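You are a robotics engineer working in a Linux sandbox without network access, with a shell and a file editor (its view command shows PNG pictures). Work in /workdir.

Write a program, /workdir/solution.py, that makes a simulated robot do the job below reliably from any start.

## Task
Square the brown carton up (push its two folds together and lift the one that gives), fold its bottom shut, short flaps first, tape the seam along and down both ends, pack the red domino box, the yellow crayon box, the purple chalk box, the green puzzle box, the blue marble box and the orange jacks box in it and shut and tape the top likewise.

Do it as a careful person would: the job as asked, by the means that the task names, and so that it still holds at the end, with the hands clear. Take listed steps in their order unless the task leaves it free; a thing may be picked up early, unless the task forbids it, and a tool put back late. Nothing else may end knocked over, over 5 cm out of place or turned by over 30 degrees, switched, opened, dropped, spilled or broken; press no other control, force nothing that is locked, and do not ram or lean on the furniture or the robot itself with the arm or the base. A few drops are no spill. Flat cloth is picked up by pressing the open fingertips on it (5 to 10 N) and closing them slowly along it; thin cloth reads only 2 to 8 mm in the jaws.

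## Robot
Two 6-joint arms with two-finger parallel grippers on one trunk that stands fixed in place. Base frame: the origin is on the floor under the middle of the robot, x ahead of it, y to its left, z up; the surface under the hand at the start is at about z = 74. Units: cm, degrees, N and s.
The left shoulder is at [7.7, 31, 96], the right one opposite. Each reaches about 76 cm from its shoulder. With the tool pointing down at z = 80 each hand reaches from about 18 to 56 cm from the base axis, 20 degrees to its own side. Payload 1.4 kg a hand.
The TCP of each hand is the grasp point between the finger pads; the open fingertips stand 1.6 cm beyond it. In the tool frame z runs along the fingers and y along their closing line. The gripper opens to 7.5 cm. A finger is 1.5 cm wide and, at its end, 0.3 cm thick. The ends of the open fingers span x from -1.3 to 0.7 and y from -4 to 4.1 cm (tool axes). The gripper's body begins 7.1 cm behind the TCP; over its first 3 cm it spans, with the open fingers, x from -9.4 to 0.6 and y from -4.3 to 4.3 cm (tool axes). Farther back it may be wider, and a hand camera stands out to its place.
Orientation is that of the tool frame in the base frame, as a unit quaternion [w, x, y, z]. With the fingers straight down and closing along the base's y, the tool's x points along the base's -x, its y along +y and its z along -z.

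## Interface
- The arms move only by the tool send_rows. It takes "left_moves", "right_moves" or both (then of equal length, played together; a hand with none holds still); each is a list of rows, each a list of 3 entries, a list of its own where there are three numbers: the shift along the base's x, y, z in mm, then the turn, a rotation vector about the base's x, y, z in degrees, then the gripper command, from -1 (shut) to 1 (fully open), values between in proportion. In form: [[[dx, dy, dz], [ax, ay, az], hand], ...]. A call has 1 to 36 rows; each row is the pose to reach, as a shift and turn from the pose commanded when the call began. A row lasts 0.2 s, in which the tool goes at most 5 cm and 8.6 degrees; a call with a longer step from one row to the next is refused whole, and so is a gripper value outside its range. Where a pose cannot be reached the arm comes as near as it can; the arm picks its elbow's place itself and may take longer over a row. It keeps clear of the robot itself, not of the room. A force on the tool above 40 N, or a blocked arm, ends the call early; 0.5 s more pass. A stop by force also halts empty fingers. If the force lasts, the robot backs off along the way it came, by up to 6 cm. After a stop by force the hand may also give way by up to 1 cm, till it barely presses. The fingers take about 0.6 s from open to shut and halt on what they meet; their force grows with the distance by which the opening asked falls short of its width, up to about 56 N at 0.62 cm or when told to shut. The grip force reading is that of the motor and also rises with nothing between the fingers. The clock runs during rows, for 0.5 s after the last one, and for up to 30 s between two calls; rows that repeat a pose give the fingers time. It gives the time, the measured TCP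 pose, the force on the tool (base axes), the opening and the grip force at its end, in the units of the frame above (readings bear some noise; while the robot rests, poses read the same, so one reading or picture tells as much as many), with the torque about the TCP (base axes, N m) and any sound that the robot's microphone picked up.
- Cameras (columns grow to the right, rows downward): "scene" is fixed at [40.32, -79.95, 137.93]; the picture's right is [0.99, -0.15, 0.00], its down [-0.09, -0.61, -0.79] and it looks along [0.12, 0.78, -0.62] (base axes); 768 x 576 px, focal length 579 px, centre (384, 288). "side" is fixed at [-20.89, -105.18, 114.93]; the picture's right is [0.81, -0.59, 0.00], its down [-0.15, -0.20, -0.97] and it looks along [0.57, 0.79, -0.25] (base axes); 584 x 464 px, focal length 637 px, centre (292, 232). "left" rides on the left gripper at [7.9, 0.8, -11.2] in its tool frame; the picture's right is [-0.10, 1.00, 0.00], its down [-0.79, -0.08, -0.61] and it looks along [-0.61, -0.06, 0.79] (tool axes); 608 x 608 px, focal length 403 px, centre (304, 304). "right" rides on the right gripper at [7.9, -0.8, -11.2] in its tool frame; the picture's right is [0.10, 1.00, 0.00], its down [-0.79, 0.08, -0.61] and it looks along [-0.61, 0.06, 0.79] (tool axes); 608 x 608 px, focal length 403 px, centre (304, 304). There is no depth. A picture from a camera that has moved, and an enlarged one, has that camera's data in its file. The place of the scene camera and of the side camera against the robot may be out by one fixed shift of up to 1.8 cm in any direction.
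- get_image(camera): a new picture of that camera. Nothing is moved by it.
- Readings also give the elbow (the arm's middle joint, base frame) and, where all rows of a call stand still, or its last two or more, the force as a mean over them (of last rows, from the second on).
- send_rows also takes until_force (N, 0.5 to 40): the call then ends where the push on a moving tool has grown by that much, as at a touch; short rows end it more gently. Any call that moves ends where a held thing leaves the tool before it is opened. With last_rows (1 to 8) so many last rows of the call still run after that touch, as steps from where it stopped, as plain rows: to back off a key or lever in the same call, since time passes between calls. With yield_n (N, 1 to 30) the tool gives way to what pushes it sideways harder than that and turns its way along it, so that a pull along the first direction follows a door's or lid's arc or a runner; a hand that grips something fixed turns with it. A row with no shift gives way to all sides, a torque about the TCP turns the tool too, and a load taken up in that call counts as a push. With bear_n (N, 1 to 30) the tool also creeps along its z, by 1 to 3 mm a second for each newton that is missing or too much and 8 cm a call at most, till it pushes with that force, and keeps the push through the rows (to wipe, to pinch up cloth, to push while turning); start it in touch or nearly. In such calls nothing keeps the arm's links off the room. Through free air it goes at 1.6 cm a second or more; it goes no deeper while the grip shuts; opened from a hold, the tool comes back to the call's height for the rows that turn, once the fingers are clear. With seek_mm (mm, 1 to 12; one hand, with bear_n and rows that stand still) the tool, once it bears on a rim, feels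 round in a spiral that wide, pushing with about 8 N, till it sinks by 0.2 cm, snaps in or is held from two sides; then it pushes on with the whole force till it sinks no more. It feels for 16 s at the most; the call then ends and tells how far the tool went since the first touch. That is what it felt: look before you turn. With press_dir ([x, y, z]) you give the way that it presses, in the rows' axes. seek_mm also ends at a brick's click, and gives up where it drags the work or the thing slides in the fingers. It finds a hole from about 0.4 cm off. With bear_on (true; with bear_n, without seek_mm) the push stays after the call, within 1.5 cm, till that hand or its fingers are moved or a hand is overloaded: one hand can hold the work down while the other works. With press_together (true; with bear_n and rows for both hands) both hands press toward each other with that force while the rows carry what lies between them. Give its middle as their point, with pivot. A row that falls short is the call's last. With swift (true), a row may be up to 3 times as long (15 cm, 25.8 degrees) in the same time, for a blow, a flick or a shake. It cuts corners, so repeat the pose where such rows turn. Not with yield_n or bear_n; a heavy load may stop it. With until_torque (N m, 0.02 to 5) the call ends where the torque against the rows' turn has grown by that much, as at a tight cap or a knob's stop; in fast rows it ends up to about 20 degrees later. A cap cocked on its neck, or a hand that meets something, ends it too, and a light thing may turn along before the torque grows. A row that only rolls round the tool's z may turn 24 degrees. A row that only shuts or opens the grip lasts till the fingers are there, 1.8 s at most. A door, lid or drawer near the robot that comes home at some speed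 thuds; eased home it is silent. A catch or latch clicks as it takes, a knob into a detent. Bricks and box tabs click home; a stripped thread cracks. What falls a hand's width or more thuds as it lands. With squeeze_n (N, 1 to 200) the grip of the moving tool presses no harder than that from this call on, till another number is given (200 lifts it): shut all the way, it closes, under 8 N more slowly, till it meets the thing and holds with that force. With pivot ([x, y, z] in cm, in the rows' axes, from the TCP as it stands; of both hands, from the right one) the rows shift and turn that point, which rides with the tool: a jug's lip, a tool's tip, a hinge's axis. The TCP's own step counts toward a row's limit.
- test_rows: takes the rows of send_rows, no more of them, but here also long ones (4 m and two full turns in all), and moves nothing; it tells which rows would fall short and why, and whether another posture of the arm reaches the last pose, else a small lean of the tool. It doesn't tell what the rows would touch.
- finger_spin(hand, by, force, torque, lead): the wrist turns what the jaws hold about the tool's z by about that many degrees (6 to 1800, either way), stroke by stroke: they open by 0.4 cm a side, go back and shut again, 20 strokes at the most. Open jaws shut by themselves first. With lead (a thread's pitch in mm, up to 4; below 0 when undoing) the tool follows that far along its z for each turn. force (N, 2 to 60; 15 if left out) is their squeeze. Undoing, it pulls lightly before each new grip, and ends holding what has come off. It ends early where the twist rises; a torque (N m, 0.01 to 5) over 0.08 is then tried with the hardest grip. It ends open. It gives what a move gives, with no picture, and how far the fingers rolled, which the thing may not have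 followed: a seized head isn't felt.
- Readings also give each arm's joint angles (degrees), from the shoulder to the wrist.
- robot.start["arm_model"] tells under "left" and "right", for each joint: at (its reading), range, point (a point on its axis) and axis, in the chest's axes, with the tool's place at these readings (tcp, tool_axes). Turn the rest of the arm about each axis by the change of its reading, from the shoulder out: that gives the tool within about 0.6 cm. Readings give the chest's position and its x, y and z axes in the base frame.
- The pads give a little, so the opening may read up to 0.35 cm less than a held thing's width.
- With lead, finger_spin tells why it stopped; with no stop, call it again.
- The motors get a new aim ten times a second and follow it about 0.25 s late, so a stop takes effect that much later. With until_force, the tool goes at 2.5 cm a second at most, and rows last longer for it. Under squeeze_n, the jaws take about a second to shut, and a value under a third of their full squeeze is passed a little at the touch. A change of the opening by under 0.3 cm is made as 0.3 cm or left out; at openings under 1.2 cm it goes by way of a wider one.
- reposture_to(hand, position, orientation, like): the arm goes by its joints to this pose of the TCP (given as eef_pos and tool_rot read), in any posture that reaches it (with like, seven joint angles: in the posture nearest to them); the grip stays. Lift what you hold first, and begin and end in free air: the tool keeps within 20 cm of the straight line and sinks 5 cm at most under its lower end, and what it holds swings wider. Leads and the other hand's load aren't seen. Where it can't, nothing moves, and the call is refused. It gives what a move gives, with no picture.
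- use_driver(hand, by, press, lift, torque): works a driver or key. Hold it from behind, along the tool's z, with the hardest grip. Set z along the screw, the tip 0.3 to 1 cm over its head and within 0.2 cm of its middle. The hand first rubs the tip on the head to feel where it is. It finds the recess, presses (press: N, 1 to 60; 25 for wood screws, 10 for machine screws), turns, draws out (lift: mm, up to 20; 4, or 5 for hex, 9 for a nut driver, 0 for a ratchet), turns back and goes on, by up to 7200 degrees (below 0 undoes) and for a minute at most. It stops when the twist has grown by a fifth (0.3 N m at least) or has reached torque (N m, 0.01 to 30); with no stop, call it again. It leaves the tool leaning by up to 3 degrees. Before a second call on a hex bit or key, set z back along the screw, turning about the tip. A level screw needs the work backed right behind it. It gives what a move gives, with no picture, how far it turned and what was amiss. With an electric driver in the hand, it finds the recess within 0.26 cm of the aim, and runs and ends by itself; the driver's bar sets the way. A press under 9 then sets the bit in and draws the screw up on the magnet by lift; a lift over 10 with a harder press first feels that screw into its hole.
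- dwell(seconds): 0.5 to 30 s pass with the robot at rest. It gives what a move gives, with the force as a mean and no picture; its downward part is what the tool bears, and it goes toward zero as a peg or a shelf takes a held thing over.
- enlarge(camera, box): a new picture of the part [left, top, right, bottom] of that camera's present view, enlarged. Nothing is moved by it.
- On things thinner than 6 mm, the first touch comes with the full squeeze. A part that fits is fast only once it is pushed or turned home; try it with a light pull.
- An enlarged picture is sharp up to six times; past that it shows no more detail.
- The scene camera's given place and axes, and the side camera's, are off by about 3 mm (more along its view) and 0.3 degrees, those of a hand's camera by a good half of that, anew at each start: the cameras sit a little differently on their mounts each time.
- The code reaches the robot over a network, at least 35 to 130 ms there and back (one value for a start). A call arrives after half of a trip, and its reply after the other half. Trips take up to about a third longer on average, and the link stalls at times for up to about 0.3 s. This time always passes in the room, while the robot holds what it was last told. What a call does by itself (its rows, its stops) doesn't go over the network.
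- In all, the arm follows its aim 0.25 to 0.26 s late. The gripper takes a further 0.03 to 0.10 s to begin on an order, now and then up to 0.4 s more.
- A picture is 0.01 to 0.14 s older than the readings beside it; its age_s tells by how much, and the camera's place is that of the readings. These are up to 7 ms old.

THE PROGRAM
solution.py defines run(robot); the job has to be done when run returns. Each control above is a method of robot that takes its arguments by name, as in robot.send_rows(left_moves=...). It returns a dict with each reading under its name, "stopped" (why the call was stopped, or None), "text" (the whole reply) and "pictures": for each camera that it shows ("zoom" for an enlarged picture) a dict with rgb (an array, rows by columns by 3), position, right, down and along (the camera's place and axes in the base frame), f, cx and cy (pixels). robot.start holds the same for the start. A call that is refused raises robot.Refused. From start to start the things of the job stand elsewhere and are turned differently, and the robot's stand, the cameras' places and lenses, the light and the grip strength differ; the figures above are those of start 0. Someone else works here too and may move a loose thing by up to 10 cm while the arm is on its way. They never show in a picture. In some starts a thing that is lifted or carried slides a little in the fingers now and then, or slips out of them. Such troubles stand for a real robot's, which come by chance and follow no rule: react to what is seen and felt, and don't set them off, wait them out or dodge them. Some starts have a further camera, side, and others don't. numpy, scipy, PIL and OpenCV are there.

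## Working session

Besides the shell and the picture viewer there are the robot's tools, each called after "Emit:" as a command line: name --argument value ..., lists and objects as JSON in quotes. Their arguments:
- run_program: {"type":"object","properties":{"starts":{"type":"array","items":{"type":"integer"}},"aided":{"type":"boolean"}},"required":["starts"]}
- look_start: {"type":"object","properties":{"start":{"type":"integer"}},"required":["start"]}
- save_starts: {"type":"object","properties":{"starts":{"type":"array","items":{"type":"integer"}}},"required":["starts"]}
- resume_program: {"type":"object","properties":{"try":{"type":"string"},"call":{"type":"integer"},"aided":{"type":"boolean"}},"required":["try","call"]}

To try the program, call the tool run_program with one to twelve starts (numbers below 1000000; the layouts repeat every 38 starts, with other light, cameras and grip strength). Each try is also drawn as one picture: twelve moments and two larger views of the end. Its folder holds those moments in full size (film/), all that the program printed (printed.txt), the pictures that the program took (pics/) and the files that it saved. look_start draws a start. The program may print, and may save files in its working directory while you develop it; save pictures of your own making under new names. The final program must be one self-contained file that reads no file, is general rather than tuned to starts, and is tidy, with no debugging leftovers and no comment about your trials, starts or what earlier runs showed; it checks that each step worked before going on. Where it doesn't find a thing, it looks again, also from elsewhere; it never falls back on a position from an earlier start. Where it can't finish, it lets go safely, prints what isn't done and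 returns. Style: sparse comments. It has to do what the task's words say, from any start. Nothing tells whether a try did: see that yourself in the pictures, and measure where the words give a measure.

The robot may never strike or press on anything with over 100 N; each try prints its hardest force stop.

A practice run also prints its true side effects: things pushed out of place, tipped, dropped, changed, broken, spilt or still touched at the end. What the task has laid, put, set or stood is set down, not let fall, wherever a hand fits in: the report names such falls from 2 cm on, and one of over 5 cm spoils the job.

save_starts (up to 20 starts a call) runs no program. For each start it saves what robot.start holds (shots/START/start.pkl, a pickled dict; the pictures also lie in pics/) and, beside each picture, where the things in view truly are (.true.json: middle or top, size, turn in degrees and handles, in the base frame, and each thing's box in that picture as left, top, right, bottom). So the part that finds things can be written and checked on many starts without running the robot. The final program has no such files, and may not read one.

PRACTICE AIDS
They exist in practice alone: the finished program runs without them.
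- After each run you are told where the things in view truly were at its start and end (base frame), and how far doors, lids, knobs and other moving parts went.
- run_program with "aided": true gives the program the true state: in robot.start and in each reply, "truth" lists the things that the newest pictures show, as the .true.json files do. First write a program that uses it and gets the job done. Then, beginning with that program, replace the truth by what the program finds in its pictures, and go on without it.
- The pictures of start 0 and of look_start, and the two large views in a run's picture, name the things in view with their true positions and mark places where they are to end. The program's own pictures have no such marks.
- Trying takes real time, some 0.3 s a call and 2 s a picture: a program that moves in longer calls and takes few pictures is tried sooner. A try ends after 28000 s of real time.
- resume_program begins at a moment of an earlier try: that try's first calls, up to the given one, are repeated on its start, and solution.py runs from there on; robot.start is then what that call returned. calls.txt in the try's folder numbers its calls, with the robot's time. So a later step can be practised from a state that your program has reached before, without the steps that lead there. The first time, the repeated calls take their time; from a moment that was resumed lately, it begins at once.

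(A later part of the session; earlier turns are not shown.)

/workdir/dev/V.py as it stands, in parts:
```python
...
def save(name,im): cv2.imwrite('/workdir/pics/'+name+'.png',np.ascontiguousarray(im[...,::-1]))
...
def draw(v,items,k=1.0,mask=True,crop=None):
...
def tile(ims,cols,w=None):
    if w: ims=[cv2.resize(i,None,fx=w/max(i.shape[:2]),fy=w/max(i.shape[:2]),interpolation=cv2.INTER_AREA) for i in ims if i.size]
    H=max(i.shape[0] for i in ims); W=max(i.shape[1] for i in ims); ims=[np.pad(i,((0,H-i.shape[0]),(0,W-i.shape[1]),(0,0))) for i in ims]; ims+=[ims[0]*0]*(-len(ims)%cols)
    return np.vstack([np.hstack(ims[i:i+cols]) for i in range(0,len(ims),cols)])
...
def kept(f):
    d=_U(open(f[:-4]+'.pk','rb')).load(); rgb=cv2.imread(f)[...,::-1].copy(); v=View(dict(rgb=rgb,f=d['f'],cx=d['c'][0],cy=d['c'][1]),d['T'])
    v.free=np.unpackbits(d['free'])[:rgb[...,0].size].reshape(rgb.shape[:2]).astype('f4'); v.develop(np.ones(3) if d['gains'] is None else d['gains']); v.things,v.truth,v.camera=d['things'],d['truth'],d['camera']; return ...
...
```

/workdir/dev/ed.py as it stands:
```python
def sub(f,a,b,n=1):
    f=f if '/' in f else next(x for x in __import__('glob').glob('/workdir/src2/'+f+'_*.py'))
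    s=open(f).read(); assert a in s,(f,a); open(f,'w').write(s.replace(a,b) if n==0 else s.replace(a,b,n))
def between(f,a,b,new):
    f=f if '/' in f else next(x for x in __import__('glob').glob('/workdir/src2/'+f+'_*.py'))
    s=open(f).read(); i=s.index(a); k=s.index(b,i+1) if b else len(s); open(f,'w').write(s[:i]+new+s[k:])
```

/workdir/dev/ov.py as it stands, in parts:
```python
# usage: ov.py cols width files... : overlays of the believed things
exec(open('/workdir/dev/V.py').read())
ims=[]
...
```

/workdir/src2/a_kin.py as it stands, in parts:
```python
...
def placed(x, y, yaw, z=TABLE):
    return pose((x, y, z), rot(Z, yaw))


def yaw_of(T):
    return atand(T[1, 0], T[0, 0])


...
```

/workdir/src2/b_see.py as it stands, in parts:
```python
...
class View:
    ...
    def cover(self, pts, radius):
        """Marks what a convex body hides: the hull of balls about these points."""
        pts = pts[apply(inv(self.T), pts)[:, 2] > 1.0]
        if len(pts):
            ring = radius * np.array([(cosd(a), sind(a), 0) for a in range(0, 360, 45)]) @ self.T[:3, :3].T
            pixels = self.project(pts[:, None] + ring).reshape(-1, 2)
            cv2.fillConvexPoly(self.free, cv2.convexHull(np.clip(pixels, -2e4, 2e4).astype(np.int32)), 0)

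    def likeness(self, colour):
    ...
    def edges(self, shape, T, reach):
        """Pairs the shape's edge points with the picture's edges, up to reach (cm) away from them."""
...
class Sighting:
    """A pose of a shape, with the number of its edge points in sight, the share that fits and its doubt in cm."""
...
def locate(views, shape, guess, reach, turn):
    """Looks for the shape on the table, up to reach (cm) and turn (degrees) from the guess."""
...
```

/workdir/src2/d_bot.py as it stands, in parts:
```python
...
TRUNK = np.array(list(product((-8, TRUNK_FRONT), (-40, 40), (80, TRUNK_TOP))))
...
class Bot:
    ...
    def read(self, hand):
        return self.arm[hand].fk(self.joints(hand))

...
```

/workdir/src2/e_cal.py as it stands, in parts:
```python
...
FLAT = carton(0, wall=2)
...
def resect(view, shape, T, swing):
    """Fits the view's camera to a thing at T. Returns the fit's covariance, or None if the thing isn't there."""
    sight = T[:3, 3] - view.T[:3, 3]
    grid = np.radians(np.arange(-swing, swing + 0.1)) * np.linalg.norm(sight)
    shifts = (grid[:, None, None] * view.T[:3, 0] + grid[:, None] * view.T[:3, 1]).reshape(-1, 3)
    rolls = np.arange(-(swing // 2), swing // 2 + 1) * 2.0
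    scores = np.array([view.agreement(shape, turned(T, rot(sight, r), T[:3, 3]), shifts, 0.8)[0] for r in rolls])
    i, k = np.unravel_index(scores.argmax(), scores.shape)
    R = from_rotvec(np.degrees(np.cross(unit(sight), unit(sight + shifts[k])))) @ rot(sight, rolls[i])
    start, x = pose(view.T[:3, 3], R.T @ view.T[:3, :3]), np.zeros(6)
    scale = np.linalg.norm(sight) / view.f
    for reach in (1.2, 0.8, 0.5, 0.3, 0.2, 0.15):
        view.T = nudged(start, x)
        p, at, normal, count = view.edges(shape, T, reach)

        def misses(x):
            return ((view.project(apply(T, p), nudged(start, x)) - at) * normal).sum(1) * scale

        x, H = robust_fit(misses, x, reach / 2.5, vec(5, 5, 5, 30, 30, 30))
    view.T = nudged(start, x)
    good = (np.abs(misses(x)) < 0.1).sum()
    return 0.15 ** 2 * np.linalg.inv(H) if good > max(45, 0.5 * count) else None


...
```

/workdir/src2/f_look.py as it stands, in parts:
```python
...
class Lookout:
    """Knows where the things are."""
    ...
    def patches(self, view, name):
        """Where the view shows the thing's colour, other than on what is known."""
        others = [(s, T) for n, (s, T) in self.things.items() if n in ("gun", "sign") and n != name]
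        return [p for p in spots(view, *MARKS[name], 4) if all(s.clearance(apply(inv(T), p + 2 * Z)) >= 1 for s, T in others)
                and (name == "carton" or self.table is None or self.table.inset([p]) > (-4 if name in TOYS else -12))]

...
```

View /workdir/pics/a.png

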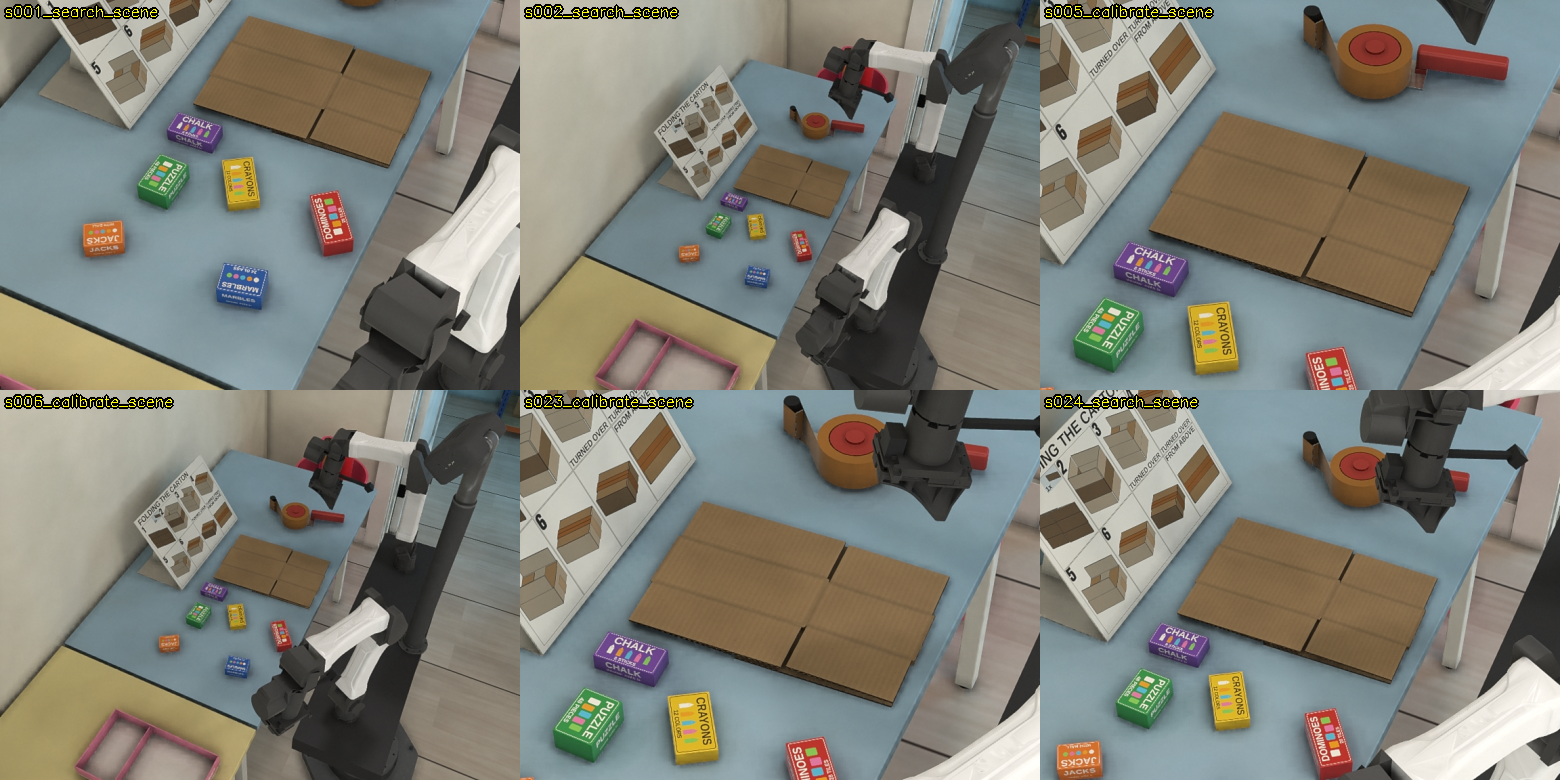

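```bash
cd /workdir; sed -n '1,/^class Sighting/p' src2/b_see.py
```

```text
# ---------------------------------------------------------------- models and pictures

# hue and its half range in degrees, least and most saturation
COLOURS = {"card": (37, 10, 0.25, 0.57), "table": (201, 14, 0.12, 0.38), "red": (1, 11, 0.38, 1.1),
           "yellow": (51, 9, 0.54, 1.1), "purple": (264, 24, 0.3, 1.1), "green": (133, 28, 0.3, 1.1),
           "blue": (217, 12, 0.45, 1.1), "orange": (24, 8, 0.47, 1.1), "tape": (33, 8, 0.52, 1.1),
           "white": (0, 999, -1, 0.13)}
SHADED_CARD = (53, 16, 0.14, 0.4, 0.48)
CELLS = np.stack(np.meshgrid(np.arange(10, 95, 0.5), np.arange(-95, 75, 0.5), [TABLE], indexing="ij"), -1)[:, :, 0]


class Prism:
    """An upright convex prism in the frame T."""

    def __init__(self, outline, low, high, colour, T=np.eye(4)):
        flat, n = np.asarray(outline, float), len(outline)
        side = np.roll(flat, -1, 0) - flat
        normals = np.vstack([np.column_stack([side[:, 1], -side[:, 0], np.zeros(n)]), -Z, Z])
        self.normals = normals / np.linalg.norm(normals, axis=1, keepdims=True) @ T[:3, :3].T
        self.corners = apply(T, np.vstack([np.column_stack([flat, np.full(n, z)]) for z in (low, high)]))
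        self.limits = (self.corners @ self.normals.T).max(0)
        self.colour = colour
        self.edges = [e for i in range(n) for e in
                      ((i, (i + 1) % n, i, n), (n + i, n + (i + 1) % n, i, n + 1), (i, n + i, i, (i - 1) % n))]

    def outside(self, pts):
        return (pts @ self.normals.T - self.limits).max(-1)

    def hides(self, pts, eye):
        room, rate = self.limits - 0.02 - pts @ self.normals.T, (eye - pts) @ self.normals.T
        t = room / np.where(np.abs(rate) < 1e-9, 1e-9, rate)
        return np.where(rate < 0, t, 0).max(1, initial=0) < np.where(rate >= 0, t, 1).min(1, initial=1)


def block(xs, ys, zs, colour, T=np.eye(4)):
    (a, b), (c, d) = sorted(xs), sorted(ys)
    return Prism([(a, c), (b, c), (b, d), (a, d)], *sorted(zs), colour, T)


def disc(centre, radius, zs, colour, T):
    return Prism([(centre[0] + radius * cosd(a), centre[1] + radius * sind(a)) for a in range(0, 360, 15)],
                 *zs, colour, T)


class Shape:
    """A thing made of prisms, with points strewn along its edges."""

    def __init__(self, parts, spacing):
        self.parts, rows, colours = parts, [], []
        for part in parts:
            for i, j, f, g in part.edges:
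                a, b = part.corners[i], part.corners[j]
                n = int(np.linalg.norm(b - a) / spacing + 0.5)
                rows += [(a + (b - a) * (k + 0.5) / n, unit(b - a), part.normals[f], part.normals[g])
                         for k in range(n)]
                colours += [part.colour] * n
        rows = np.array(rows)
        p, n1, n2 = rows[:, 0], rows[:, 2], rows[:, 3]
        buried = [np.min([part.outside(p + 0.07 * d) for part in parts], 0) < 0 for d in (n1 - n2, n2 - n1)]
        keep = ~(buried[0] | buried[1])
        self.rows, self.colours = rows[keep], np.array(colours)[keep]
        self.corners = np.vstack([part.corners for part in parts])

    def hides(self, pts, eye):
        return np.any([part.hides(pts, eye) for part in self.parts], 0)

    def seen_from(self, eye):
        """The edge points in sight, the way across each edge, whether it is on the outline, and its colour."""
        p, along, n1, n2 = self.rows.transpose(1, 0, 2)
        a, b = ((eye - p) * n1).sum(1) > 0, ((eye - p) * n2).sum(1) > 0
        across = np.cross(along, eye - p)
        across /= np.linalg.norm(across, axis=1, keepdims=True) + 1e-9
        across *= np.sign((across * (n1 + n2)).sum(1))[:, None]
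        keep = np.where((n1 * n2).sum(1) > 0.9, a ^ b, a | b)
        keep[keep] = ~self.hides(p[keep], eye)
        p, along, across = p[keep], along[keep], across[keep]
        return p, along, across, ~self.hides(p + 0.12 * across, eye), self.colours[keep]

    def clearance(self, pts):
        return np.min([part.outside(pts) for part in self.parts], 0)


class View:
    """A picture, the pose of its camera, and which of its pixels show nothing of the robot."""

    def __init__(self, picture, T):
        self.T, self.f, self.centre = T, picture["f"], vec(picture["cx"], picture["cy"])
        self.rgb = cv2.GaussianBlur(np.asarray(picture["rgb"], np.float32) / 255, (0, 0), 0.7)
        self.free = np.ones(self.rgb.shape[:2], np.float32)

    def cast(self):
        """The gains that give the table its own colour."""
        pixels = self.project(CELLS[30:120:3, 70:250:3])
        rgb = self.sample(self.rgb, pixels)[self.sample(self.free, pixels) > 0.99] + 0.01
        tint = np.log(rgb / rgb[:, 1:2])[(rgb[:, 2] > rgb[:, 0]) & (rgb[:, 1] > np.maximum(rgb[:, 0], 0.25))]
        if len(tint) < 100:
            return None
        middle = np.median(tint, 0)
        for radius in (0.15, 0.08, 0.05):
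            off = np.linalg.norm(tint - middle, axis=1)
            middle = tint[off <= max(radius, np.percentile(off, 20))].mean(0)
        return np.exp(vec(-0.2, 0, 0.08) - middle)

    def develop(self, gains):
        self.rgb = np.clip(self.rgb * np.asarray(gains, np.float32), 0, 1)
        self.lab, self.hsv = (cv2.cvtColor(self.rgb, code) for code in (cv2.COLOR_RGB2Lab, cv2.COLOR_RGB2HSV))
        self.maps = {}

    def shrink(self):
        """Forgets all of the picture but where it shows the table."""
        self.maps = {"table": self.likeness("table")}
        self.rgb = self.lab = self.hsv = None

    def project(self, pts, T=None):
        d = apply(inv(self.T if T is None else T), pts)
        return self.centre + self.f * d[..., :2] / np.maximum(d[..., 2:], 0.5)

    def on_level(self, pixels, z):
        d = (np.asarray(pixels, float) - self.centre) / self.f
        d = np.concatenate([d, np.ones(d.shape[:-1] + (1,))], -1) @ self.T[:3, :3].T
        return self.T[:3, 3] + d * (z - self.T[2, 3]) / np.minimum(d[..., 2:], -1e-3)

    def cover(self, pts, radius):
        """Marks what a convex body hides: the hull of balls about these points."""
        pts = pts[apply(inv(self.T), pts)[:, 2] > 1.0]
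        if len(pts):
            ring = radius * np.array([(cosd(a), sind(a), 0) for a in range(0, 360, 45)]) @ self.T[:3, :3].T
            pixels = self.project(pts[:, None] + ring).reshape(-1, 2)
            cv2.fillConvexPoly(self.free, cv2.convexHull(np.clip(pixels, -2e4, 2e4).astype(np.int32)), 0)

    def likeness(self, colour):
        if colour not in self.maps:
            h, s, v = cv2.split(self.hsv)

            def within(hue, spread, low, high, brightest=2.0):
                return np.minimum.reduce([(spread - np.abs(wrap(h - hue))) / 5, (s - low) / 0.08, (high - s) / 0.08,
                                          (v - 0.08) / 0.06, (brightest - v) / 0.08])

            like = (0.22 - v) / 0.08 if colour == "black" else within(*COLOURS[colour])
            if colour == "card":
                like = np.maximum(like, within(*SHADED_CARD))
            self.maps[colour] = np.clip(like + 0.5, 0, 1).astype(np.float32)
        return self.maps[colour]

    def sample(self, image, pixels):
        uv = np.clip(pixels - 0.5, -9, 9999).astype(np.float32).reshape(-1, pixels.shape[-2], 2)
        out = np.concatenate([cv2.remap(image, part, None, cv2.INTER_LINEAR)
                              for part in np.array_split(uv, len(uv) // 30000 + 1)])
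        return out.reshape(pixels.shape[:-1] + image.shape[2:])

    def agreement(self, shape, T, shifts, blur):
        """For each shift of the shape: how well its edges, taken that coarsely, match, and what share shows."""
        p, _, across, outline, colours = shape.seen_from(apply(inv(T), self.T[:3, 3]))
        inner, outer = (self.project(apply(T, p + s * blur * across) + shifts[:, None]) for s in (-1, 1))
        free = self.sample(self.free, inner) * self.sample(self.free, outer)
        step = ((self.sample(self.lab, inner) - self.sample(self.lab, outer)) ** 2).sum(-1)
        score = 0.6 * (step / (step + 50) - 0.5)
        for colour in set(colours[outline]):
            k, like = outline & (colours == colour), self.likeness(colour)
            within = self.sample(like, inner[:, k])
            score[:, k] += within * (1 - self.sample(like, outer[:, k])) + 0.5 * within - 0.6
        return (score * free).sum(1) / len(p), free.mean(1)

    def edges(self, shape, T, reach):
        """Pairs the shape's edge points with the picture's edges, up to reach (cm) away from them."""
        p, along, across, outline, colours = shape.seen_from(apply(inv(T), self.T[:3, 3]))
        at = self.project(apply(T, p))
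        way = self.project(apply(T, p + 0.1 * along)) - at
        way /= np.linalg.norm(way, axis=1, keepdims=True) + 1e-9
        normal = way[:, ::-1] * (1, -1)
        normal *= np.sign(((self.project(apply(T, p + 0.1 * across)) - at) * normal).sum(1))[:, None]
        span = np.maximum(2.0, reach * self.f / np.linalg.norm(apply(T, p) - self.T[:3, 3], axis=1))[:, None]
        half = int(min(span.max(), 40)) + 2
        t = np.arange(-half, half + 1.0)
        line = at[:, None] + t[:, None] * normal[:, None]
        profile = sum(self.sample(self.lab, line + k * way[:, None]) for k in (-2, 0, 2)) / 3
        slope = np.linalg.norm(np.gradient(profile, axis=1), axis=2)
        peak = (slope > np.roll(slope, 1, 1)) & (slope >= np.roll(slope, -1, 1)) & (np.abs(t) <= span)
        merit = np.where(peak, slope / (slope + 3) * np.exp(-1.5 * (t / span) ** 2), 0)
        for colour in set(colours[outline]):
            k = outline & (colours == colour)
            own = self.sample(self.likeness(colour), line[k]) * profile[k, :, 0]
            merit[k] *= np.where(np.roll(own, 2, 1) > np.roll(own, -2, 1) + 1, 1, 0.25)
        i, k = np.arange(len(p)), np.clip(merit.argmax(1), 1, 2 * half - 1)
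        a, b, c = slope[i, k - 1], slope[i, k], slope[i, k + 1]
        found = at + (t[k] + np.clip((a - c) / (2 * (a - 2 * b + c) - 1e-9), -0.5, 0.5))[:, None] * normal
        clear = (self.sample(self.free, at) > 0.99) & (self.sample(self.free, found) > 0.99)
        good = clear & (merit[i, k] > 0) & (b > 1.0)
        return p[good], found[good], normal[good], int(clear.sum())


def robust_fit(residuals, x, scale, prior=None):
    """Gauss-Newton steps that give little heed to far outliers."""
    for _ in range(4):
        r = residuals(x)
        J = np.column_stack([(residuals(x + d) - r) / 1e-3 for d in 1e-3 * np.eye(len(x))])
        w = 1 / (1 + (r / scale) ** 2) ** 2
        H, g = J.T @ (J * w[:, None]) + 1e-3 * np.eye(len(x)), J.T @ (w * r)
        if prior is not None:
            H, g = H + np.diag(prior ** -2.0), g + x * prior ** -2.0
        x = x - np.linalg.solve(H, g)
    return x, H


def slid(T, x):
    """The pose after a slide over the table: along x, along y, and a turn about its own origin."""
    return pose(T[:3, 3] + (x[0], x[1], 0), rot(Z, x[2]) @ T[:3, :3])


def floated(T, x):
    return shifted(slid(T, x), x[3] * Z)


class Sighting:
```

```bash
cd /workdir; cat > /tmp/t1.py <<'E'
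exec(open('/workdir/dev/V.py').read())
ims=[]
for f in ('s005','s023'):
    v=kept(glob.glob(f'runs/116_start32/{f}*.png')[0]); T=v.things['carton'][1]; print(T[:3,3],yaw_of(T),v.T[:3,3],v.rgb.shape,v.f)
    v.cover(TRUNK,.5); ims.append(draw(v,[(FLAT,T)],1,crop=30)); cov=resect(v,FLAT,T,2); print(cov is not None)
    p,at,n,count=v.edges(FLAT,T,.15); print(len(p),count,[len(v.edges(FLAT,T,r)[0]) for r in (.2,.3,.5,.8)])
    ims.append(draw(v,[(FLAT,T)],1,crop=30)); ims.append((np.dstack([v.likeness('card')]*3)*255).astype('u1'))
save('a',tile(ims,3,520))
E
python3 /tmp/t1.py
```

```text
[ 50.02 -19.13  74.  ] 0.3329597581821983 [ -3.62 103.77 217.08] (576, 768, 3) 2170.4
False
141 283 [141, 154, 163, 172]
[ 50.02 -19.13  74.  ] 0.3329597581821983 [ -3.62 103.77 217.08] (576, 768, 3) 2170.4
False
138 284 [138, 154, 164, 172]
```

View /workdir/pics/a.png

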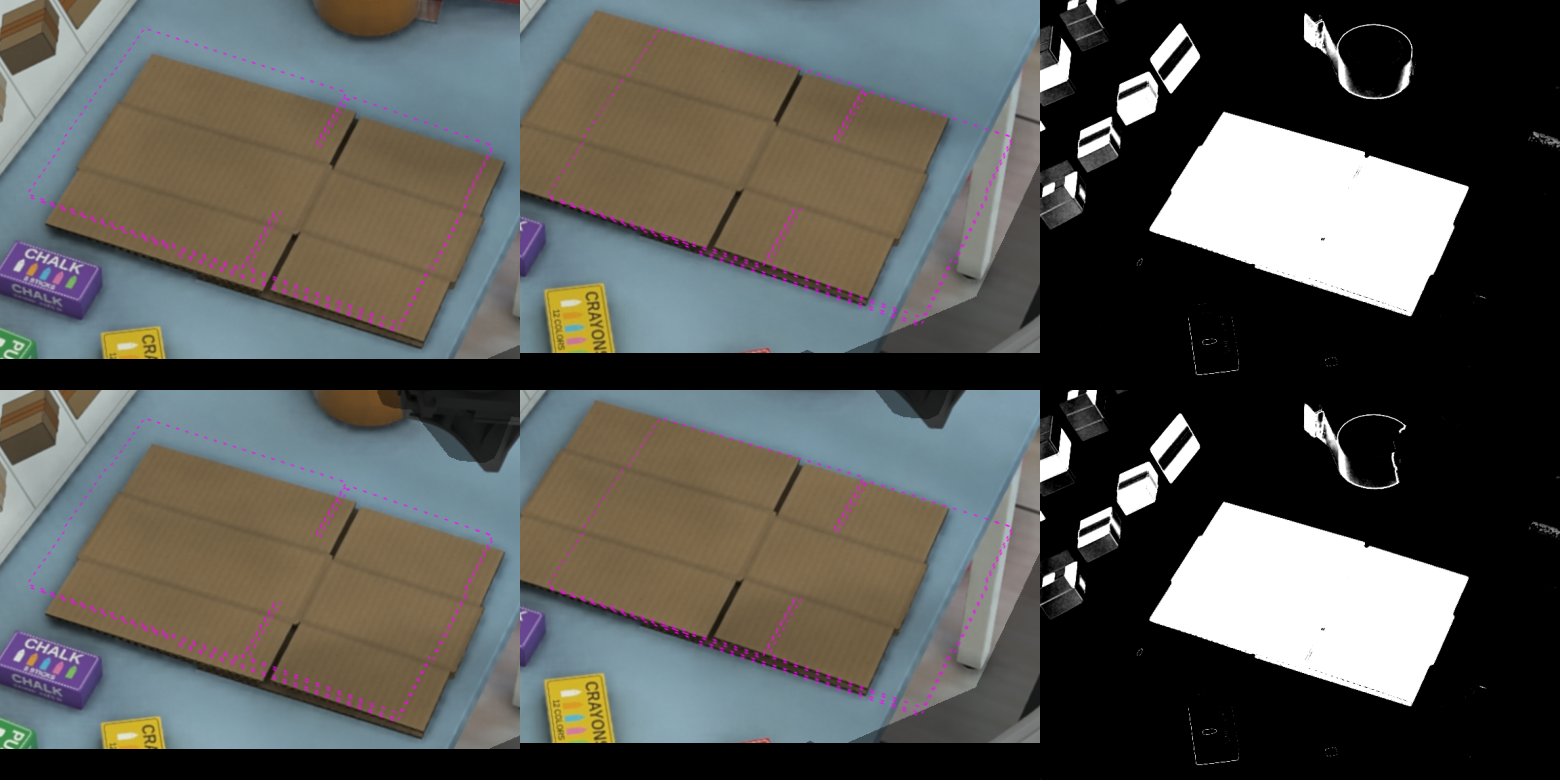

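```bash
cd /workdir; cat > /tmp/e.py <<'E'
exec(open('/workdir/dev/ed.py').read())
sub('e','''    grid = np.radians(np.arange(-swing, swing + 0.1)) * np.linalg.norm(sight)
''','''    steps = int(max(4.5, np.radians(swing) * np.linalg.norm(sight)) / 0.75)
    grid = 0.75 * np.arange(-steps, steps + 1)
''')
E
python3 /tmp/e.py; cat > /tmp/t1.py <<'E'
exec(open('/workdir/dev/V.py').read())
for f in ('s005','s023'):
    v=kept(glob.glob(f'runs/116_start32/{f}*.png')[0]); T=v.things['carton'][1]
    v.cover(TRUNK,.5); cov=resect(v,FLAT,T,2); print(cov is not None)
    p,at,n,count=v.edges(FLAT,T,.15); print(len(p),count,[len(v.edges(FLAT,T,r)[0]) for r in (.2,.3,.5,.8)])
L=Lookout.__new__(Lookout); L.things={}; L.table=None
for f in ('s001','s002'):
    v=kept(glob.glob(f'runs/116_start32/{f}*.png')[0]); v.cover(TRUNK,.5)
    for p in L.patches(v,'carton'):
        for yaw in (0,90,180,270):
            s=locate([v],FLAT,placed(*p[:2],yaw),2+20/3,45); s2=Sighting([v], FLAT, s.T, move=floated, doubt=(3, 3, 30, 0.3))
            print(f,p,yaw,s2.T[:3,3],round(yaw_of(s2.T)),s2.count,'%.2f %.2f %.2f'%(s2.share,s2.score,s2.doubt),s2.sure)
E
python3 /tmp/t1.py
```

```text
True
234 285 [234, 280, 285, 285]
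True
237 285 [237, 280, 285, 285]
s001 [ 48.  -17.5  74. ] 0 [ 48.03 -18.25  72.86] 3 286 0.90 0.89 0.43 False
s001 [ 48.  -17.5  74. ] 90 [ 42.07 -23.68  74.05] 93 267 0.29 -0.05 0.69 False
s001 [ 48.  -17.5  74. ] 180 [ 47.59 -16.95  74.08] -178 283 0.49 0.59 0.43 False
s001 [ 48.  -17.5  74. ] 270 [ 42.02 -24.58  73.95] -86 266 0.38 0.00 0.72 False
s001 [ 94.5 -15.   74. ] 0 [ 97.22 -21.05  74.  ] 41 158 0.31 -0.28 1.02 False
s001 [ 94.5 -15.   74. ] 90 [ 97.26 -21.06  74.  ] 41 158 0.31 -0.28 1.02 False
s001 [ 94.5 -15.   74. ] 180 [ 95.41 -24.63  74.01] 155 114 0.42 -0.26 0.91 False
s001 [ 94.5 -15.   74. ] 270 [ 88.15 -24.21  73.97] -91 174 0.25 -0.36 0.89 False
s002 [ 48.  -17.5  74. ] 0 [ 47.96 -18.11  73.05] 3 286 0.65 0.67 0.47 False
s002 [ 48.  -17.5  74. ] 90 [ 41.93 -23.61  73.99] 93 280 0.24 -0.04 0.72 False
s002 [ 48.  -17.5  74. ] 180 [ 47.57 -17.    74.17] -179 283 0.46 0.48 0.42 False
s002 [ 48.  -17.5  74. ] 270 [ 41.86 -24.16  74.06] -87 282 0.30 -0.01 0.75 False
s002 [ 94.5 -20.   74. ] 0 [ 94.3  -23.33  73.97] 21 290 0.17 -0.44 0.89 False
s002 [ 94.5 -20.   74. ] 90 [ 87.76 -28.81  73.9 ] 79 282 0.24 -0.29 0.78 False
s002 [ 94.5 -20.   74. ] 180 [ 88.17 -21.36  73.94] 144 280 0.41 -0.34 0.77 False
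s002 [ 94.5 -20.   74. ] 270 [ 87.37 -28.18  73.97] -99 282 0.22 -0.30 0.78 False
s002 [ 79.  -92.5  74. ] 0 [ 67.53 -89.6   73.98] 5 163 0.28 -0.39 1.27 False
s002 [ 79.  -92.5  74. ] 90 [ 71.09 -95.39  74.  ] 90 132 0.19 -0.53 1.36 False
s002 [ 79.  -92.5  74. ] 180 [ 67.24 -89.52  73.98] -180 187 0.16 -0.44 1.33 False
s002 [ 79.  -92.5  74. ] 270 [ 70.62 -96.08  74.  ] -89 134 0.20 -0.51 1.37 False
```

```bash
cd /workdir; awk '/CHECKPOINT stand/,/CHECKPOINT half /' runs/116_start24/log.txt | cut -c1-230; echo; grep -n "fold_near_flap" runs/116_start24/trace.txt | head -24 | cut -c1-200
```

```text
CHECKPOINT stand call 161 t 265.9 real 200
  see true_up:2086>see_shear:2073 (43.3,-13.1,-90)->(43.3,-13.1,-90) r-90 w90 n420 sh0.88 sc0.56 v1 | [36.3, -12.5, 86.1] yaw -90.0 tilt 90 wall 88.4 
  see fold_and_tape:2364>fold_short_flaps:2169 (43.3,-13.0,-90)->(43.2,-12.8,-89) r-90 w90 n98 sh0.95 sc0.30 v1 | [36.3, -12.5, 86.1] yaw -88.0 tilt 90 wall 88.4 lbf=64 rbf=64
  see fold_and_tape:2366>fold_far_flap:2262 (43.2,-12.8,-89)->(43.4,-12.9,-89) r-90 w90 n238 sh0.88 sc0.67 v1 | [36.4, -12.8, 86.1] yaw -89.0 tilt 90 wall 90.6 bbf=75 lbf=89 rbf=88
  see fold_and_tape:2366>fold_far_flap:2273 (43.4,-12.9,-89)->(42.9,-12.8,-90) r-90 w90 n283 sh0.43 sc0.26 v2 | [35.5, -12.6, 86.1] yaw -88.0 tilt 90 wall 89.7 bbf=90 lbf=90 rbf=90
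  !! STOP fold_and_tape:2368>fold_near_flap:2303 stopped in row 3 (left hand): the force on the tool passed its limit at 40 N (the readings are from after the stop); the commanded
  !! FAIL fold_and_tape:2368>fold_near_flap:2303 stopped in row 3 (left hand): the force on the tool passed its limit at 40 N (the readings are from 
  see g:2726>recover:2474 (42.9,-12.8,-90)->(43.6,-12.7,-88) r-90 w90 n975 sh0.66 sc0.46 v3 | [36.6, -12.6, 86.1] yaw -88.0 tilt 90 wall 89.1 bbf=53 fbf=48 lbf=87 rbf=88
  held [-0.2 -0.   0.2  0.2 -0.5 -1.6] mid [ 44.6 -39.   99.3] tilt 90 ([45.2, -38.3, 98.6], 90)
  held [ 0.1 -0.1 -0.  -0.5 -3.6  0.8] mid [ 42.7 -41.8 109.3] tilt 87 ([43.2, -41.0, 108.7], 87)
  see tape_half:2343>tape_reaches:2326 (43.6,-12.7,-88)->(42.8,-11.7,-83) r-90 w90 n252 sh0.74 sc0.57 v2 | [35.9, -12.2, 86.1] yaw -83.0 tilt 90 wall 88.4 bbf=90 fbf=38 lbf=90 rbf=90
  tape [5.8 0.8] rips 2 True
  see tape_half:2343>tape_reaches:2326 (42.8,-11.7,-83)->(42.8,-11.9,-83) r-90 w90 n278 sh0.68 sc0.58 v2 | [35.9, -12.2, 86.1] yaw -83.0 tilt 90 wall 88.4 bbf=90 fbf=38 lbf=90 rbf=90
  tape [5.8 0.8] rips 2 True
  held [-0.5  0.  -0.3 -0.1  4.7 -2.1] mid [ 46.9 -37.8  98.7] tilt 94 ([47.5, -37.1, 98.0], 97)
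  held [-0.1 -0.1 -0.3 -1.   3.3  1. ] mid [ 45.4 -41.  109.3] tilt 93 ([45.6, -40.2, 108.6], 93)
  see tape_half:2343>tape_reaches:2326 (42.8,-11.9,-83)->(42.8,-11.6,-83) r-90 w90 n250 sh0.65 sc0.62 v2 | [35.9, -12.1, 86.1] yaw -83.0 tilt 90 wall 88.1 bbf=90 fbf=38 lbf=90 rbf=90
  tape [6.3 0.8] rips 0 False
  see tape_half:2343>tape_reaches:2326 (42.8,-11.6,-83)->(42.9,-11.9,-83) r-90 w90 n272 sh0.68 sc0.55 v2 | [35.9, -12.1, 86.1] yaw -83.0 tilt 90 wall 88.1 bbf=90 fbf=38 lbf=90 rbf=90
  tape [5.8 0.8] rips 0 False
  held [-0.2 -0.1  0.8  0.   6.4 -1.8] mid [ 46.4 -38.   99.2] tilt 97 ([47.0, -37.3, 98.2], 90)
  held [-0.1 -0.   0.1 -1.3  0.6  0.7] mid [ 45.1 -41.2 109.6] tilt 91 ([45.8, -40.3, 108.6], 85)
  see tape_half:2343>tape_reaches:2326 (42.9,-11.9,-83)->(42.9,-11.8,-83) r-90 w90 n312 sh0.61 sc0.45 v2 | [35.9, -12.0, 86.1] yaw -83.0 tilt 90 wall 87.4 bbf=90 fbf=38 lbf=90 rbf=90
  tape [5.8 0.8] rips 0 False
  see tape_half:2343>tape_reaches:2326 (42.9,-11.8,-83)->(42.8,-12.0,-83) r-90 w90 n278 sh0.66 sc0.55 v2 | [35.9, -12.0, 86.1] yaw -83.0 tilt 90 wall 87.4 bbf=90 fbf=38 lbf=90 rbf=90
  tape [5.8 0.8] rips 0 False
  !! FAIL fold_and_tape:2370>tape_half:2345 the tape does not stick
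  see g:2726>recover:2474 (42.8,-12.0,-83)->(42.4,-11.4,-83) r-90 w90 n930 sh0.49 sc0.36 v3 | [35.5, -12.0, 86.1] yaw -83.0 tilt 90 wall 87.6 bbf=53 fbf=38 lbf=88 rbf=89
  see fold_and_tape:2366>fold_far_flap:2262 (42.4,-11.3,-83)->(42.3,-11.6,-85) r-90 w90 n274 sh0.63 sc0.29 v2 | [35.4, -11.9, 86.2] yaw -83.0 tilt 90 wall 88.0 bbf=75 fbf=38 lbf=88 rbf=89
  see fold_and_tape:2366>fold_far_flap:2273 (42.3,-11.6,-85)->(41.8,-11.5,-85) r-90 w90 n291 sh0.45 sc0.20 v2 | [34.4, -11.9, 86.1] yaw -83.0 tilt 90 wall 87.4 bbf=90 btf=3 fbf=38 lbf=90 rbf=90
  see fold_and_tape:2368>fold_near_flap:2304 (41.8,-11.5,-85)->(41.6,-11.4,-84) r-90 w90 n583 sh0.67 sc0.45 v2 | [34.5, -11.8, 86.1] yaw -83.0 tilt 90 wall 87.4 bbf=90 btf=4 fbf=90 lbf=90 rbf=90
  held [-0.3 -0.   0.1 -0.1 -0.2 -2.2] mid [ 44.5 -37.6  99.1] tilt 90 ([45.1, -36.9, 98.4], 90)
  held [-0.1 -0.2  0.  -0.2 -0.5  1. ] mid [ 45.2 -40.1 109.5] tilt 90 ([45.8, -39.3, 108.8], 90)
  see tape_half:2343>tape_reaches:2326 (41.6,-11.4,-84)->(42.1,-11.1,-83) r-90 w90 n245 sh0.38 sc0.39 v2 | [35.2, -11.8, 86.1] yaw -83.0 tilt 90 wall 87.4 bbf=90 fbf=90 lbf=90 rbf=90
  tape [ 6.3 16.3] rips 9 True
  see tape_half:2344>let_up:2350 (42.1,-11.1,-83)->(41.4,-10.7,-82) r-90 w90 n848 sh0.51 sc0.26 v3 | [34.4, -11.3, 86.1] yaw -82.0 tilt 90 wall 87.4 bbf=90 fbf=90 lbf=90 rbf=90
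CHECKPOINT half call 686 t 966.9 real 1021

139:245 fold_near_flap:2292>jaws:848 l [ 44.    0.1 101.5] e[ 0.1 -0.1 -0. ] r0 w3.56 r [ 46.  -14.8  91.1] e[ 0.1 -0.5  0.2] r2 w0.0 p[ -0.  -0. -17.]
140:247 fold_near_flap:2293>travel:907 l [ 33.5  -9.7 101.4] e[ 0.1  0.2 -0.2] r0 w3.56 r [ 46.  -14.8  91.1] e[ 0.1 -0.5  0.2] r2 w0.0 p[ -0.  -0. -17.]
141:249 fold_near_flap:2294>settle:822 l [ 33.6  -9.8 101.8] e[ 0.2 -0.   0.2] r1 w3.56 r [ 46.  -14.8  91.1] e[ 0.1 -0.5  0.2] r2 w0.0 p[ -0.  -0. -17.]
142:251 fold_near_flap:2294>settle:822 l [ 33.6  -9.8 101.8] e[ 0.2 -0.   0.2] r1 w3.56 r [ 46.  -14.8  91.1] e[ 0.1 -0.5  0.2] r2 w0.0 p[ -0.  -0. -17.]
143:253 fold_near_flap:2294>settle:822 l [ 33.6  -9.9 101.8] e[ 0.1 -0.   0.2] r0 w3.56 r [ 46.  -14.8  91.1] e[ 0.1 -0.5  0.2] r2 w0.0 p[ -0.  -0. -17.]
144:255 fold_and_tape:2368>fold_near_flap:2295 l [33.6 -9.9 96.9] e[ 0.1 -0.1  0.3] r0 w3.56 r [ 46.  -14.8  91.1] e[ 0.1 -0.5  0.2] r2 w0.0 p[ -0.  -0. -17.]
145:257 fold_and_tape:2368>fold_near_flap:2298 l [35.2 -9.9 97. ] e[ 0.2 -0.1  0.4] r1 w3.56 p[1. 0. 0.] r [ 46.1 -14.8  91.1] e[ 0.2 -0.5  0.1] r2 w0.0 p[  0.   0. -19.]
146:259 fold_and_tape:2368>fold_near_flap:2298 l [36.5 -9.8 96.9] e[0.4 0.  0.4] r1 w3.59 p[ 3.  0. -1.] r [ 46.5 -14.8  91. ] e[ 0.6 -0.5  0.1] r2 w0.0 p[  0.   0. -19.]
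147:261 fold_and_tape:2368>fold_near_flap:2298 l [38.2 -9.7 96.8] e[0.7 0.1 0.5] r2 w3.59 p[ 5.  0. -2.] r [ 47.5 -14.7  91. ] e[ 1.6 -0.4  0. ] r4 w0.0 p[  0.   0. -19.]
148:263 fold_and_tape:2368>fold_near_flap:2298 l [40.5 -9.5 96.1] e[0.9 0.3 0.3] r2 w3.59 p[ 6.  0. -4.] r [ 48.1 -14.7  90.9] e[ 2.2 -0.4 -0. ] r6 w0.0 p[  0.   0. -19.]
149:265 fold_and_tape:2368>fold_near_flap:2298 l [42.3 -9.4 94.7] e[ 0.9  0.4 -0.4] r2 w3.59 p[ 6.  0. -6.] r [ 48.1 -14.7  90.9] e[ 2.2 -0.4 -0. ] r6 w0.0 p[  0.   0. -19.]
150:267 fold_and_tape:2368>fold_near_flap:2298 l [43.1 -9.4 93.4] e[ 0.7  0.4 -0.6] r2 w3.59 p[ 4.  0. -7.] r [ 48.1 -14.7  90.9] e[ 2.2 -0.4 -0. ] r6 w0.0 p[  0.   0. -19.]
151:269 fold_and_tape:2368>fold_near_flap:2298 l [43.6 -9.4 91.4] e[ 0.5  0.3 -1.2] r2 w3.56 p[ 2.  0. -8.] r [ 48.1 -14.7  90.9] e[ 2.2 -0.4 -0. ] r6 w0.0 p[  0.   0. -19.]
152:271 fold_and_tape:2368>fold_near_flap:2298 l [43.4 -9.4 91.2] e[0.1 0.3 0.1] r1 w3.54 p[  0.   0. -10.] r [ 48.  -14.7  90.9] e[ 2.1 -0.4 -0.1] r5 w0.0 p[  0.   0. -19.]
153:273 fold_and_tape:2368>fold_near_flap:2302 l [44.9 -9.8 91.2] e[-0.3  0.3 -0.2] r1 w3.56 p[ -0.  -0. -24.] r [ 47.9 -14.5  91.4] e[ 2.  -0.2  0.4] r5 w0.0 p[-0. -0. -3.]
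154:275 fold_and_tape:2368>fold_near_flap:2303 r [ 47.  -14.8  92.1] e[0. 0. 0.] r0 w0.0
365:575 fold_near_flap:2292>jaws:848 l [ 42.    1.5 101.9] e[-0.   0.1  0.3] r1 w3.56 r [ 45.3 -13.8  91.1] e[ 0.4 -0.9  0.1] r4 w0.0 p[ -0.  -0. -17.]
366:577 fold_near_flap:2293>travel:907 l [ 32.1  -9.2 101.4] e[-0.  -0.  -0.1] r1 w3.56 r [ 45.3 -13.7  91.1] e[ 0.3 -0.8  0.1] r4 w0.0 p[ -0.  -0. -17.]
367:579 fold_and_tape:2368>fold_near_flap:2295 l [32.1 -9.3 96.6] e[-0.1 -0.1  0.1] r1 w3.56 r [ 45.3 -13.7  91.1] e[ 0.3 -0.8  0.2] r4 w0.0 p[ -0.  -0. -17.]
368:581 fold_and_tape:2368>fold_near_flap:2298 l [34.3 -9.1 96.9] e[ 0.7 -0.   0.4] r1 w3.56 p[1. 0. 0.] r [ 45.3 -13.8  91.1] e[ 0.4 -0.8  0.1] r4 w0.0 p[  0.   0. -19.]
369:583 fold_and_tape:2368>fold_near_flap:2298 l [36.3 -8.7 97. ] e[1.6 0.3 0.5] r3 w3.56 p[ 3.  0. -0.] r [ 45.3 -13.8  91.1] e[ 0.4 -0.9  0.1] r4 w0.0 p[  0.   0. -19.]
370:585 fold_and_tape:2368>fold_near_flap:2298 l [38.2 -8.3 96.5] e[2.5 0.7 0.2] r5 w3.56 p[ 4.  0. -2.] r [ 45.3 -13.8  91.1] e[ 0.4 -0.9  0.1] r4 w0.0 p[  0.   0. -19.]
371:587 fold_and_tape:2368>fold_near_flap:2298 l [39.3 -8.  95.7] e[ 2.4  0.8 -0.2] r5 w3.56 p[ 5.  0. -3.] r [ 45.4 -13.8  91.1] e[ 0.5 -0.8  0.1] r4 w0.0 p[  0.   0. -19.]
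372:589 fold_and_tape:2368>fold_near_flap:2298 l [40.3 -7.9 94.4] e[ 2.2  0.9 -0.8] r5 w3.56 p[ 5.  0. -5.] r [ 45.5 -13.8  91.1] e[ 0.6 -0.9  0.1] r4 w0.0 p[  0.   0. -19.]
```

```bash
cd /workdir; cat src2/h_gun.py
```

```text
# ---------------------------------------------------------------- the tape gun

TAPING_GRIP = pose(HANDLE, aim(leaning(X, 15), X))


def handle_grips():
    """Grips from above for carrying the gun, the steadiest first."""
    for flip, lean, along in product((1, -1), (15, 28, 40, 50, 0, -15, -30, -42), (-9.5, -11.5, -14, -16.5)):
        corner = vec(0.7 if lean * flip >= 0 else -1.3, 0, 1.6)
        grip = reaching((along, HANDLE[1], 0.7), aim(leaning(X, lean), -flip * X), corner)
        if GUN.parts[0].outside(apply(grip, outline(2.2))).min() > 0.3 and grip[0, 3] > -17:
            yield grip


CARRYING_GRIPS = sorted(handle_grips(), key=lambda grip: grip[0, 3] < -16)


class Gunner(Handler):
    """Moves the tape gun, and lays tape with it."""

    def gun_grips(self, T, least=0.0, among=CARRYING_GRIPS):
        return [grip for grip in among if self.ease("right", T @ grip, 5.5, ["gun"]) >= least]

    def move_gun(self, places):
        """Carries the gun to the first of these places that one grip serves, or else to where it is easier to take."""
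        now = self.where("gun")
        grips = {least: self.gun_grips(now, least) for least in (0.5, 0)}
        if not grips[0]:
            return self.draw_near("gun")

        def first(places):
            return next(((grip, T) for T in places for least in grips for grip in self.gun_grips(T, least, grips[least])), None)

        def halfway():
            found = self.free_places("gun", (38, 44, 50), (-48, -54, -60), range(-60, 61, 20))
            found.sort(key=lambda p: abs(yaw_of(p[1]) + 25) / 10 - min(p[0], 4))
            return (T for room, T in found if room > 1.5 and gap(T, now)[1] > 15)

        choice = first(places) or first(halfway())
        expect(choice, "there is no place within reach for the tape gun")
        self.take("right", "gun", self.as_planned("gun", choice[0], 5.5), 200, 2.2, GUN_WEIGHT)
        self.put("right", choice[1], 5.5)
        self.see_gun()

    def tip_gun_over(self):
        """Pushes the gun, which stands on an edge, over onto its plate."""
        bot, (shape, T) = self.bot, self.things["gun"]
        way = -(T @ shape.frame)[:3, 2]
        path = self.poking("right", [apply(T @ shape.frame, 7.8 * Z) + 3.4 * Z], [])
        expect(path, "the fallen tape gun is out of reach")
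        bot.jaws(right=0, rows=2)
        bot.make_way("right", path[0])
        bot.travel("right", shifted(path[0], 5 * Z - 2 * way))
        bot.move(right=path[0], step=1.5)
        bot.move(right=shifted(path[0], 8.5 * way), step=0.7)
        bot.move(right=shifted(path[0], 4 * way + 7 * Z))
        self.things["gun"] = GUN, shifted(T, 8 * way)
        self.find("gun")

    def turn_gun_up(self):
        """Takes the gun, which lies hub down, by its handle and stands it on the rim of its roll."""
        (shape, now), edge = self.things["gun"], tape_gun(-100, 5)
        grips = [shape.frame @ turned(G, rot(X, 180), (0, HANDLE[1], 2.9)) for G in CARRYING_GRIPS]
        grips = [G for G in grips if self.ease("right", now @ G, 5.5, ["gun"]) >= 0]
        places = self.free_places("gun", np.arange(32, 66, 4), np.arange(-72, -30, 4), range(0, 360, 20), shape=edge)
        places.sort(key=lambda p: np.linalg.norm(p[1][:2, 3] - (45, -55)) - 3 * min(p[0], 7))
        ends = [T @ edge.frame @ inv(shape.frame) for room, T in places if room > 3]
        grip, end = next(((G, T) for least in (0.5, 0) for T in ends for G in grips[:4]
                          if self.ease("right", T @ G, 7.5, ["gun"]) >= least), (None, None))
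        if grip is None:
            return self.draw_near("gun")
        self.take("right", "gun", self.as_planned("gun", grip, 5.5), 200, 2.2, GUN_WEIGHT)
        self.put("right", end, 7.5, away=Z - 7 * (end @ grip)[:3, 2])
        self.find("gun")

    def right_gun(self):
        for _ in range(6):
            if self.things["gun"][0] is GUN:
                return
            self.turn_gun_up() if self.things["gun"][0].roll == 180 else self.tip_gun_over()
        raise Failure("the tape gun does not come to lie on its plate")

    def see_gun(self):
        seen = locate([self.bot.view("right")], GUN, self.where("gun"), 3, 15)
        if seen.sure:
            self.things["gun"] = GUN, seen.T
        else:
            self.find("gun")

    def gun_ready(self, T, least=0.0):
        return self.ease("right", T @ TAPING_GRIP, 5.5, ["gun"]) >= least and not self.in_the_way(GUN, T)

    def stage_gun(self):
        """Lays the gun out of the way, turned so that the wrist can take it for taping."""
        for _ in range(6):
            self.right_gun()
            now = self.where("gun")
            if self.gun_ready(now):
                return
            places = self.free_places("gun", np.arange(32, 66, 3), np.arange(-76, -44, 3), (10, 22, 35, -110, -125), self.zones)
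            near = self.gun_home if gap(now, self.gun_home)[0] > 12 else now
            places.sort(key=lambda p: gap(p[1], near)[0] + gap(p[1], near)[1] / 8 - 3 * min(p[0], 4))
            self.move_gun(T for least in (0.9, 0.3) for room, T in places if room > 1.5 and self.gun_ready(T, least))
        raise Failure("the tape gun cannot be laid ready")

    def return_gun(self):
        if self.gun_home is None:
            return
        for _ in range(6):
            self.right_gun()
            off = gap(*(T @ pose((-4, -1, 0)) for T in (self.where("gun"), self.gun_home)))
            if off[0] < 2 and off[1] < 10:
                return
            self.move_gun([self.gun_home])
        raise Failure("the tape gun is not back in its place")

    def pick_gun(self):
        def plan():
            if self.things["gun"][0] is not GUN or not self.gun_ready(self.where("gun")):
                raise Moved("the tape gun has moved")
            return TAPING_GRIP, 5.5, np.eye(4)

        self.take("right", "gun", plan, 200, 2.2, GUN_WEIGHT)
        self.sit_gun(self.bot.arm["right"].grip)

    def rest_gun(self):
        self.put("right", *self.held["right"][2:])
        self.see_gun()

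    def sit_gun(self, grip):
        self.bot.arm["right"].carry(GUN, grip, GUN_WEIGHT, apply(inv(grip), ROLLER))

    def see_gun_held(self):
        """Sees how the gun, held upright, sits between the pads."""
        bot, arm = self.bot, self.bot.arm["right"]
        views = [bot.view("right")]
        tool = bot.read("right")
        guess = tool @ inv(arm.grip)
        views.append(bot.view("scene", guess[:3, 3], 20))

        def slip(T, x):
            return nudged(tool, x) @ inv(tool) @ T

        def fit(x, z, turn):
            start = slip(guess, vec(x, 0, z, 0, turn, 0))
            return Sighting(views, GUN, start, (1.2, 0.8, 0.5, 0.3, 0.2), slip, (0.5, 0.15, 0.5, 1.5, 5, 1.5))

        seen = max((fit(*x) for x in product((0, -1.2, 1.2), (0, -0.8, 0.8), (0, -7, 7, -16, 16))),
                   key=lambda s: s.share + min(s.count, 80) / 200 - 0.01 * gap(s.T, guess)[1])
        expect(seen.share > 0.5 and seen.count > 25, "the tape gun is not to be seen in the hand")
        self.sit_gun(inv(seen.T) @ tool)

    def strip(self, B, force, midway):
        """Rolls tape up the right end wall and along the seam to past its middle. B lies amid the upper hinges."""
        bot, arm, u = self.bot, self.bot.arm["right"], B[:3, 0]
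        wall, top, aside = LONG + BOARD + 0.9, 1.3, 0.0

        def roller_at(x, z, tilt):
            down, axle = leaning(-u, tilt), np.cross(u, Z)
            R = np.column_stack([down, np.cross(axle, down), axle])
            return reaching(apply(B, (x, aside, z)), R, ROLLER) @ arm.grip

        def go(x, z, tilt=12, push=(0, 0), step=0.6, rows=2, steer=0.6):
            nonlocal aside
            pushes = {"right": push[0] * u + push[1] * Z, "left": bot.arm["left"].push[2] * Z - 0.6 * push[0] * u}
            bot.move(right=roller_at(x, z, tilt), push=pushes, step=step, turn=4, rows=rows)
            at = apply(inv(B), bot.tip("right"))
            aside = np.clip(aside - steer * at[1], -2, 2)
            return at

        def up_the_wall():
            go(wall + 2.5, -6.2, step=1.5, steer=0)
            bot.settle("right")
            bot.heard = ""
            edge, ahead = go(wall, -6.2, push=(-1, 0))[0], 0.0
            for z, share in ((-6.4, 0.6), (-6.4, 1), (-4.6, 1), (-3, 1), (-1.6, 1), (-0.5, 0.9), (top - 0.9, 0.7)):
                at = go(np.clip(edge, wall - 2, wall + 2), z - ahead, push=(-share * force, share * (z < 0)))
                if at[2] > 0:
                    break
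                edge, ahead = at[0], np.clip(ahead + 0.7 * (at[2] - z) * (z > -6), -1, 2)
                expect(abs(edge - wall) < 2.5, "the roller is not on the carton's wall")
            return edge

        bot.travel("right", roller_at(wall + 6, -5, 12), step=2.5)
        self.see_gun_held()
        for shift in (0, 1.5, -3):
            B, aside = B @ pose(shift * Y), 0.0
            edge = up_the_wall()
            if "rip" in bot.heard:
                go(edge - 0.2, top + 1.1, push=(-0.5, 0))
                go(edge - 2.1, top + 0.9)
                at = go(edge - 2.1, top, push=(-1, -force - 1), rows=5)
                for x, tilt in ((8.5, 15), (6.5, 15), (4.5, 15), (2, 22), (0, 25), (-2, 25)):
                    expect(at[2] > -1.5, "the roller is not on the carton")
                    if x == 2:
                        midway()
                    rips = bot.heard.count("rip")
                    at = go(x, np.clip(at[2], top - 1, top + 1), tilt, push=(-1.5, -force - 3))
                    force = min(force + (bot.heard.count("rip") == rips), 8)
                go(at[0], at[2], 30, steer=0, rows=4)
                go(at[0], at[2] + 4, 35, steer=0, step=1)
                go(8, 10, 30, step=2, steer=0)
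                break
            go(edge, -1, steer=0)
            go(edge + 2.5, -1, steer=0, step=1)
        go(19, 7, 20, step=2, steer=0)
        self.see_gun_held()

    def tape_seen(self, B, views):
        """How far tape runs from the top's right edge: down the end wall, and along the seam."""
        runs = []
        for way, normal, length in ((-Z, X, 7), (-X, Z, 21.5)):
            steps = np.arange(0.8, length, 0.5)
            line = apply(B, (LONG + BOARD) * X + steps[:, None, None] * way + np.outer((-4.5, -1.1, 1.1, 4.5), Y))
            taped = np.zeros(len(steps), bool)
            for view in views:
                if unit(apply(inv(B), view.T[:3, 3]) - LONG * X) @ normal > 0.15:
                    pixels = view.project(line)
                    tint = np.log(view.sample(view.rgb, pixels) + 0.01) @ (1, 0, -1)
                    card = np.where(view.sample(view.free, pixels[:, ::3]) > 0.99, tint[:, ::3], 9).min(1)
                    middle = np.where(view.sample(view.free, pixels[:, 1:3]) > 0.99, tint[:, 1:3], 0).max(1)
                    taped |= (middle > card + 0.2) & (card > 0.1)
            bare = ~(taped[:-1] | taped[1:])
            runs.append(steps[np.append(bare, True).argmax()])
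        return runs
```

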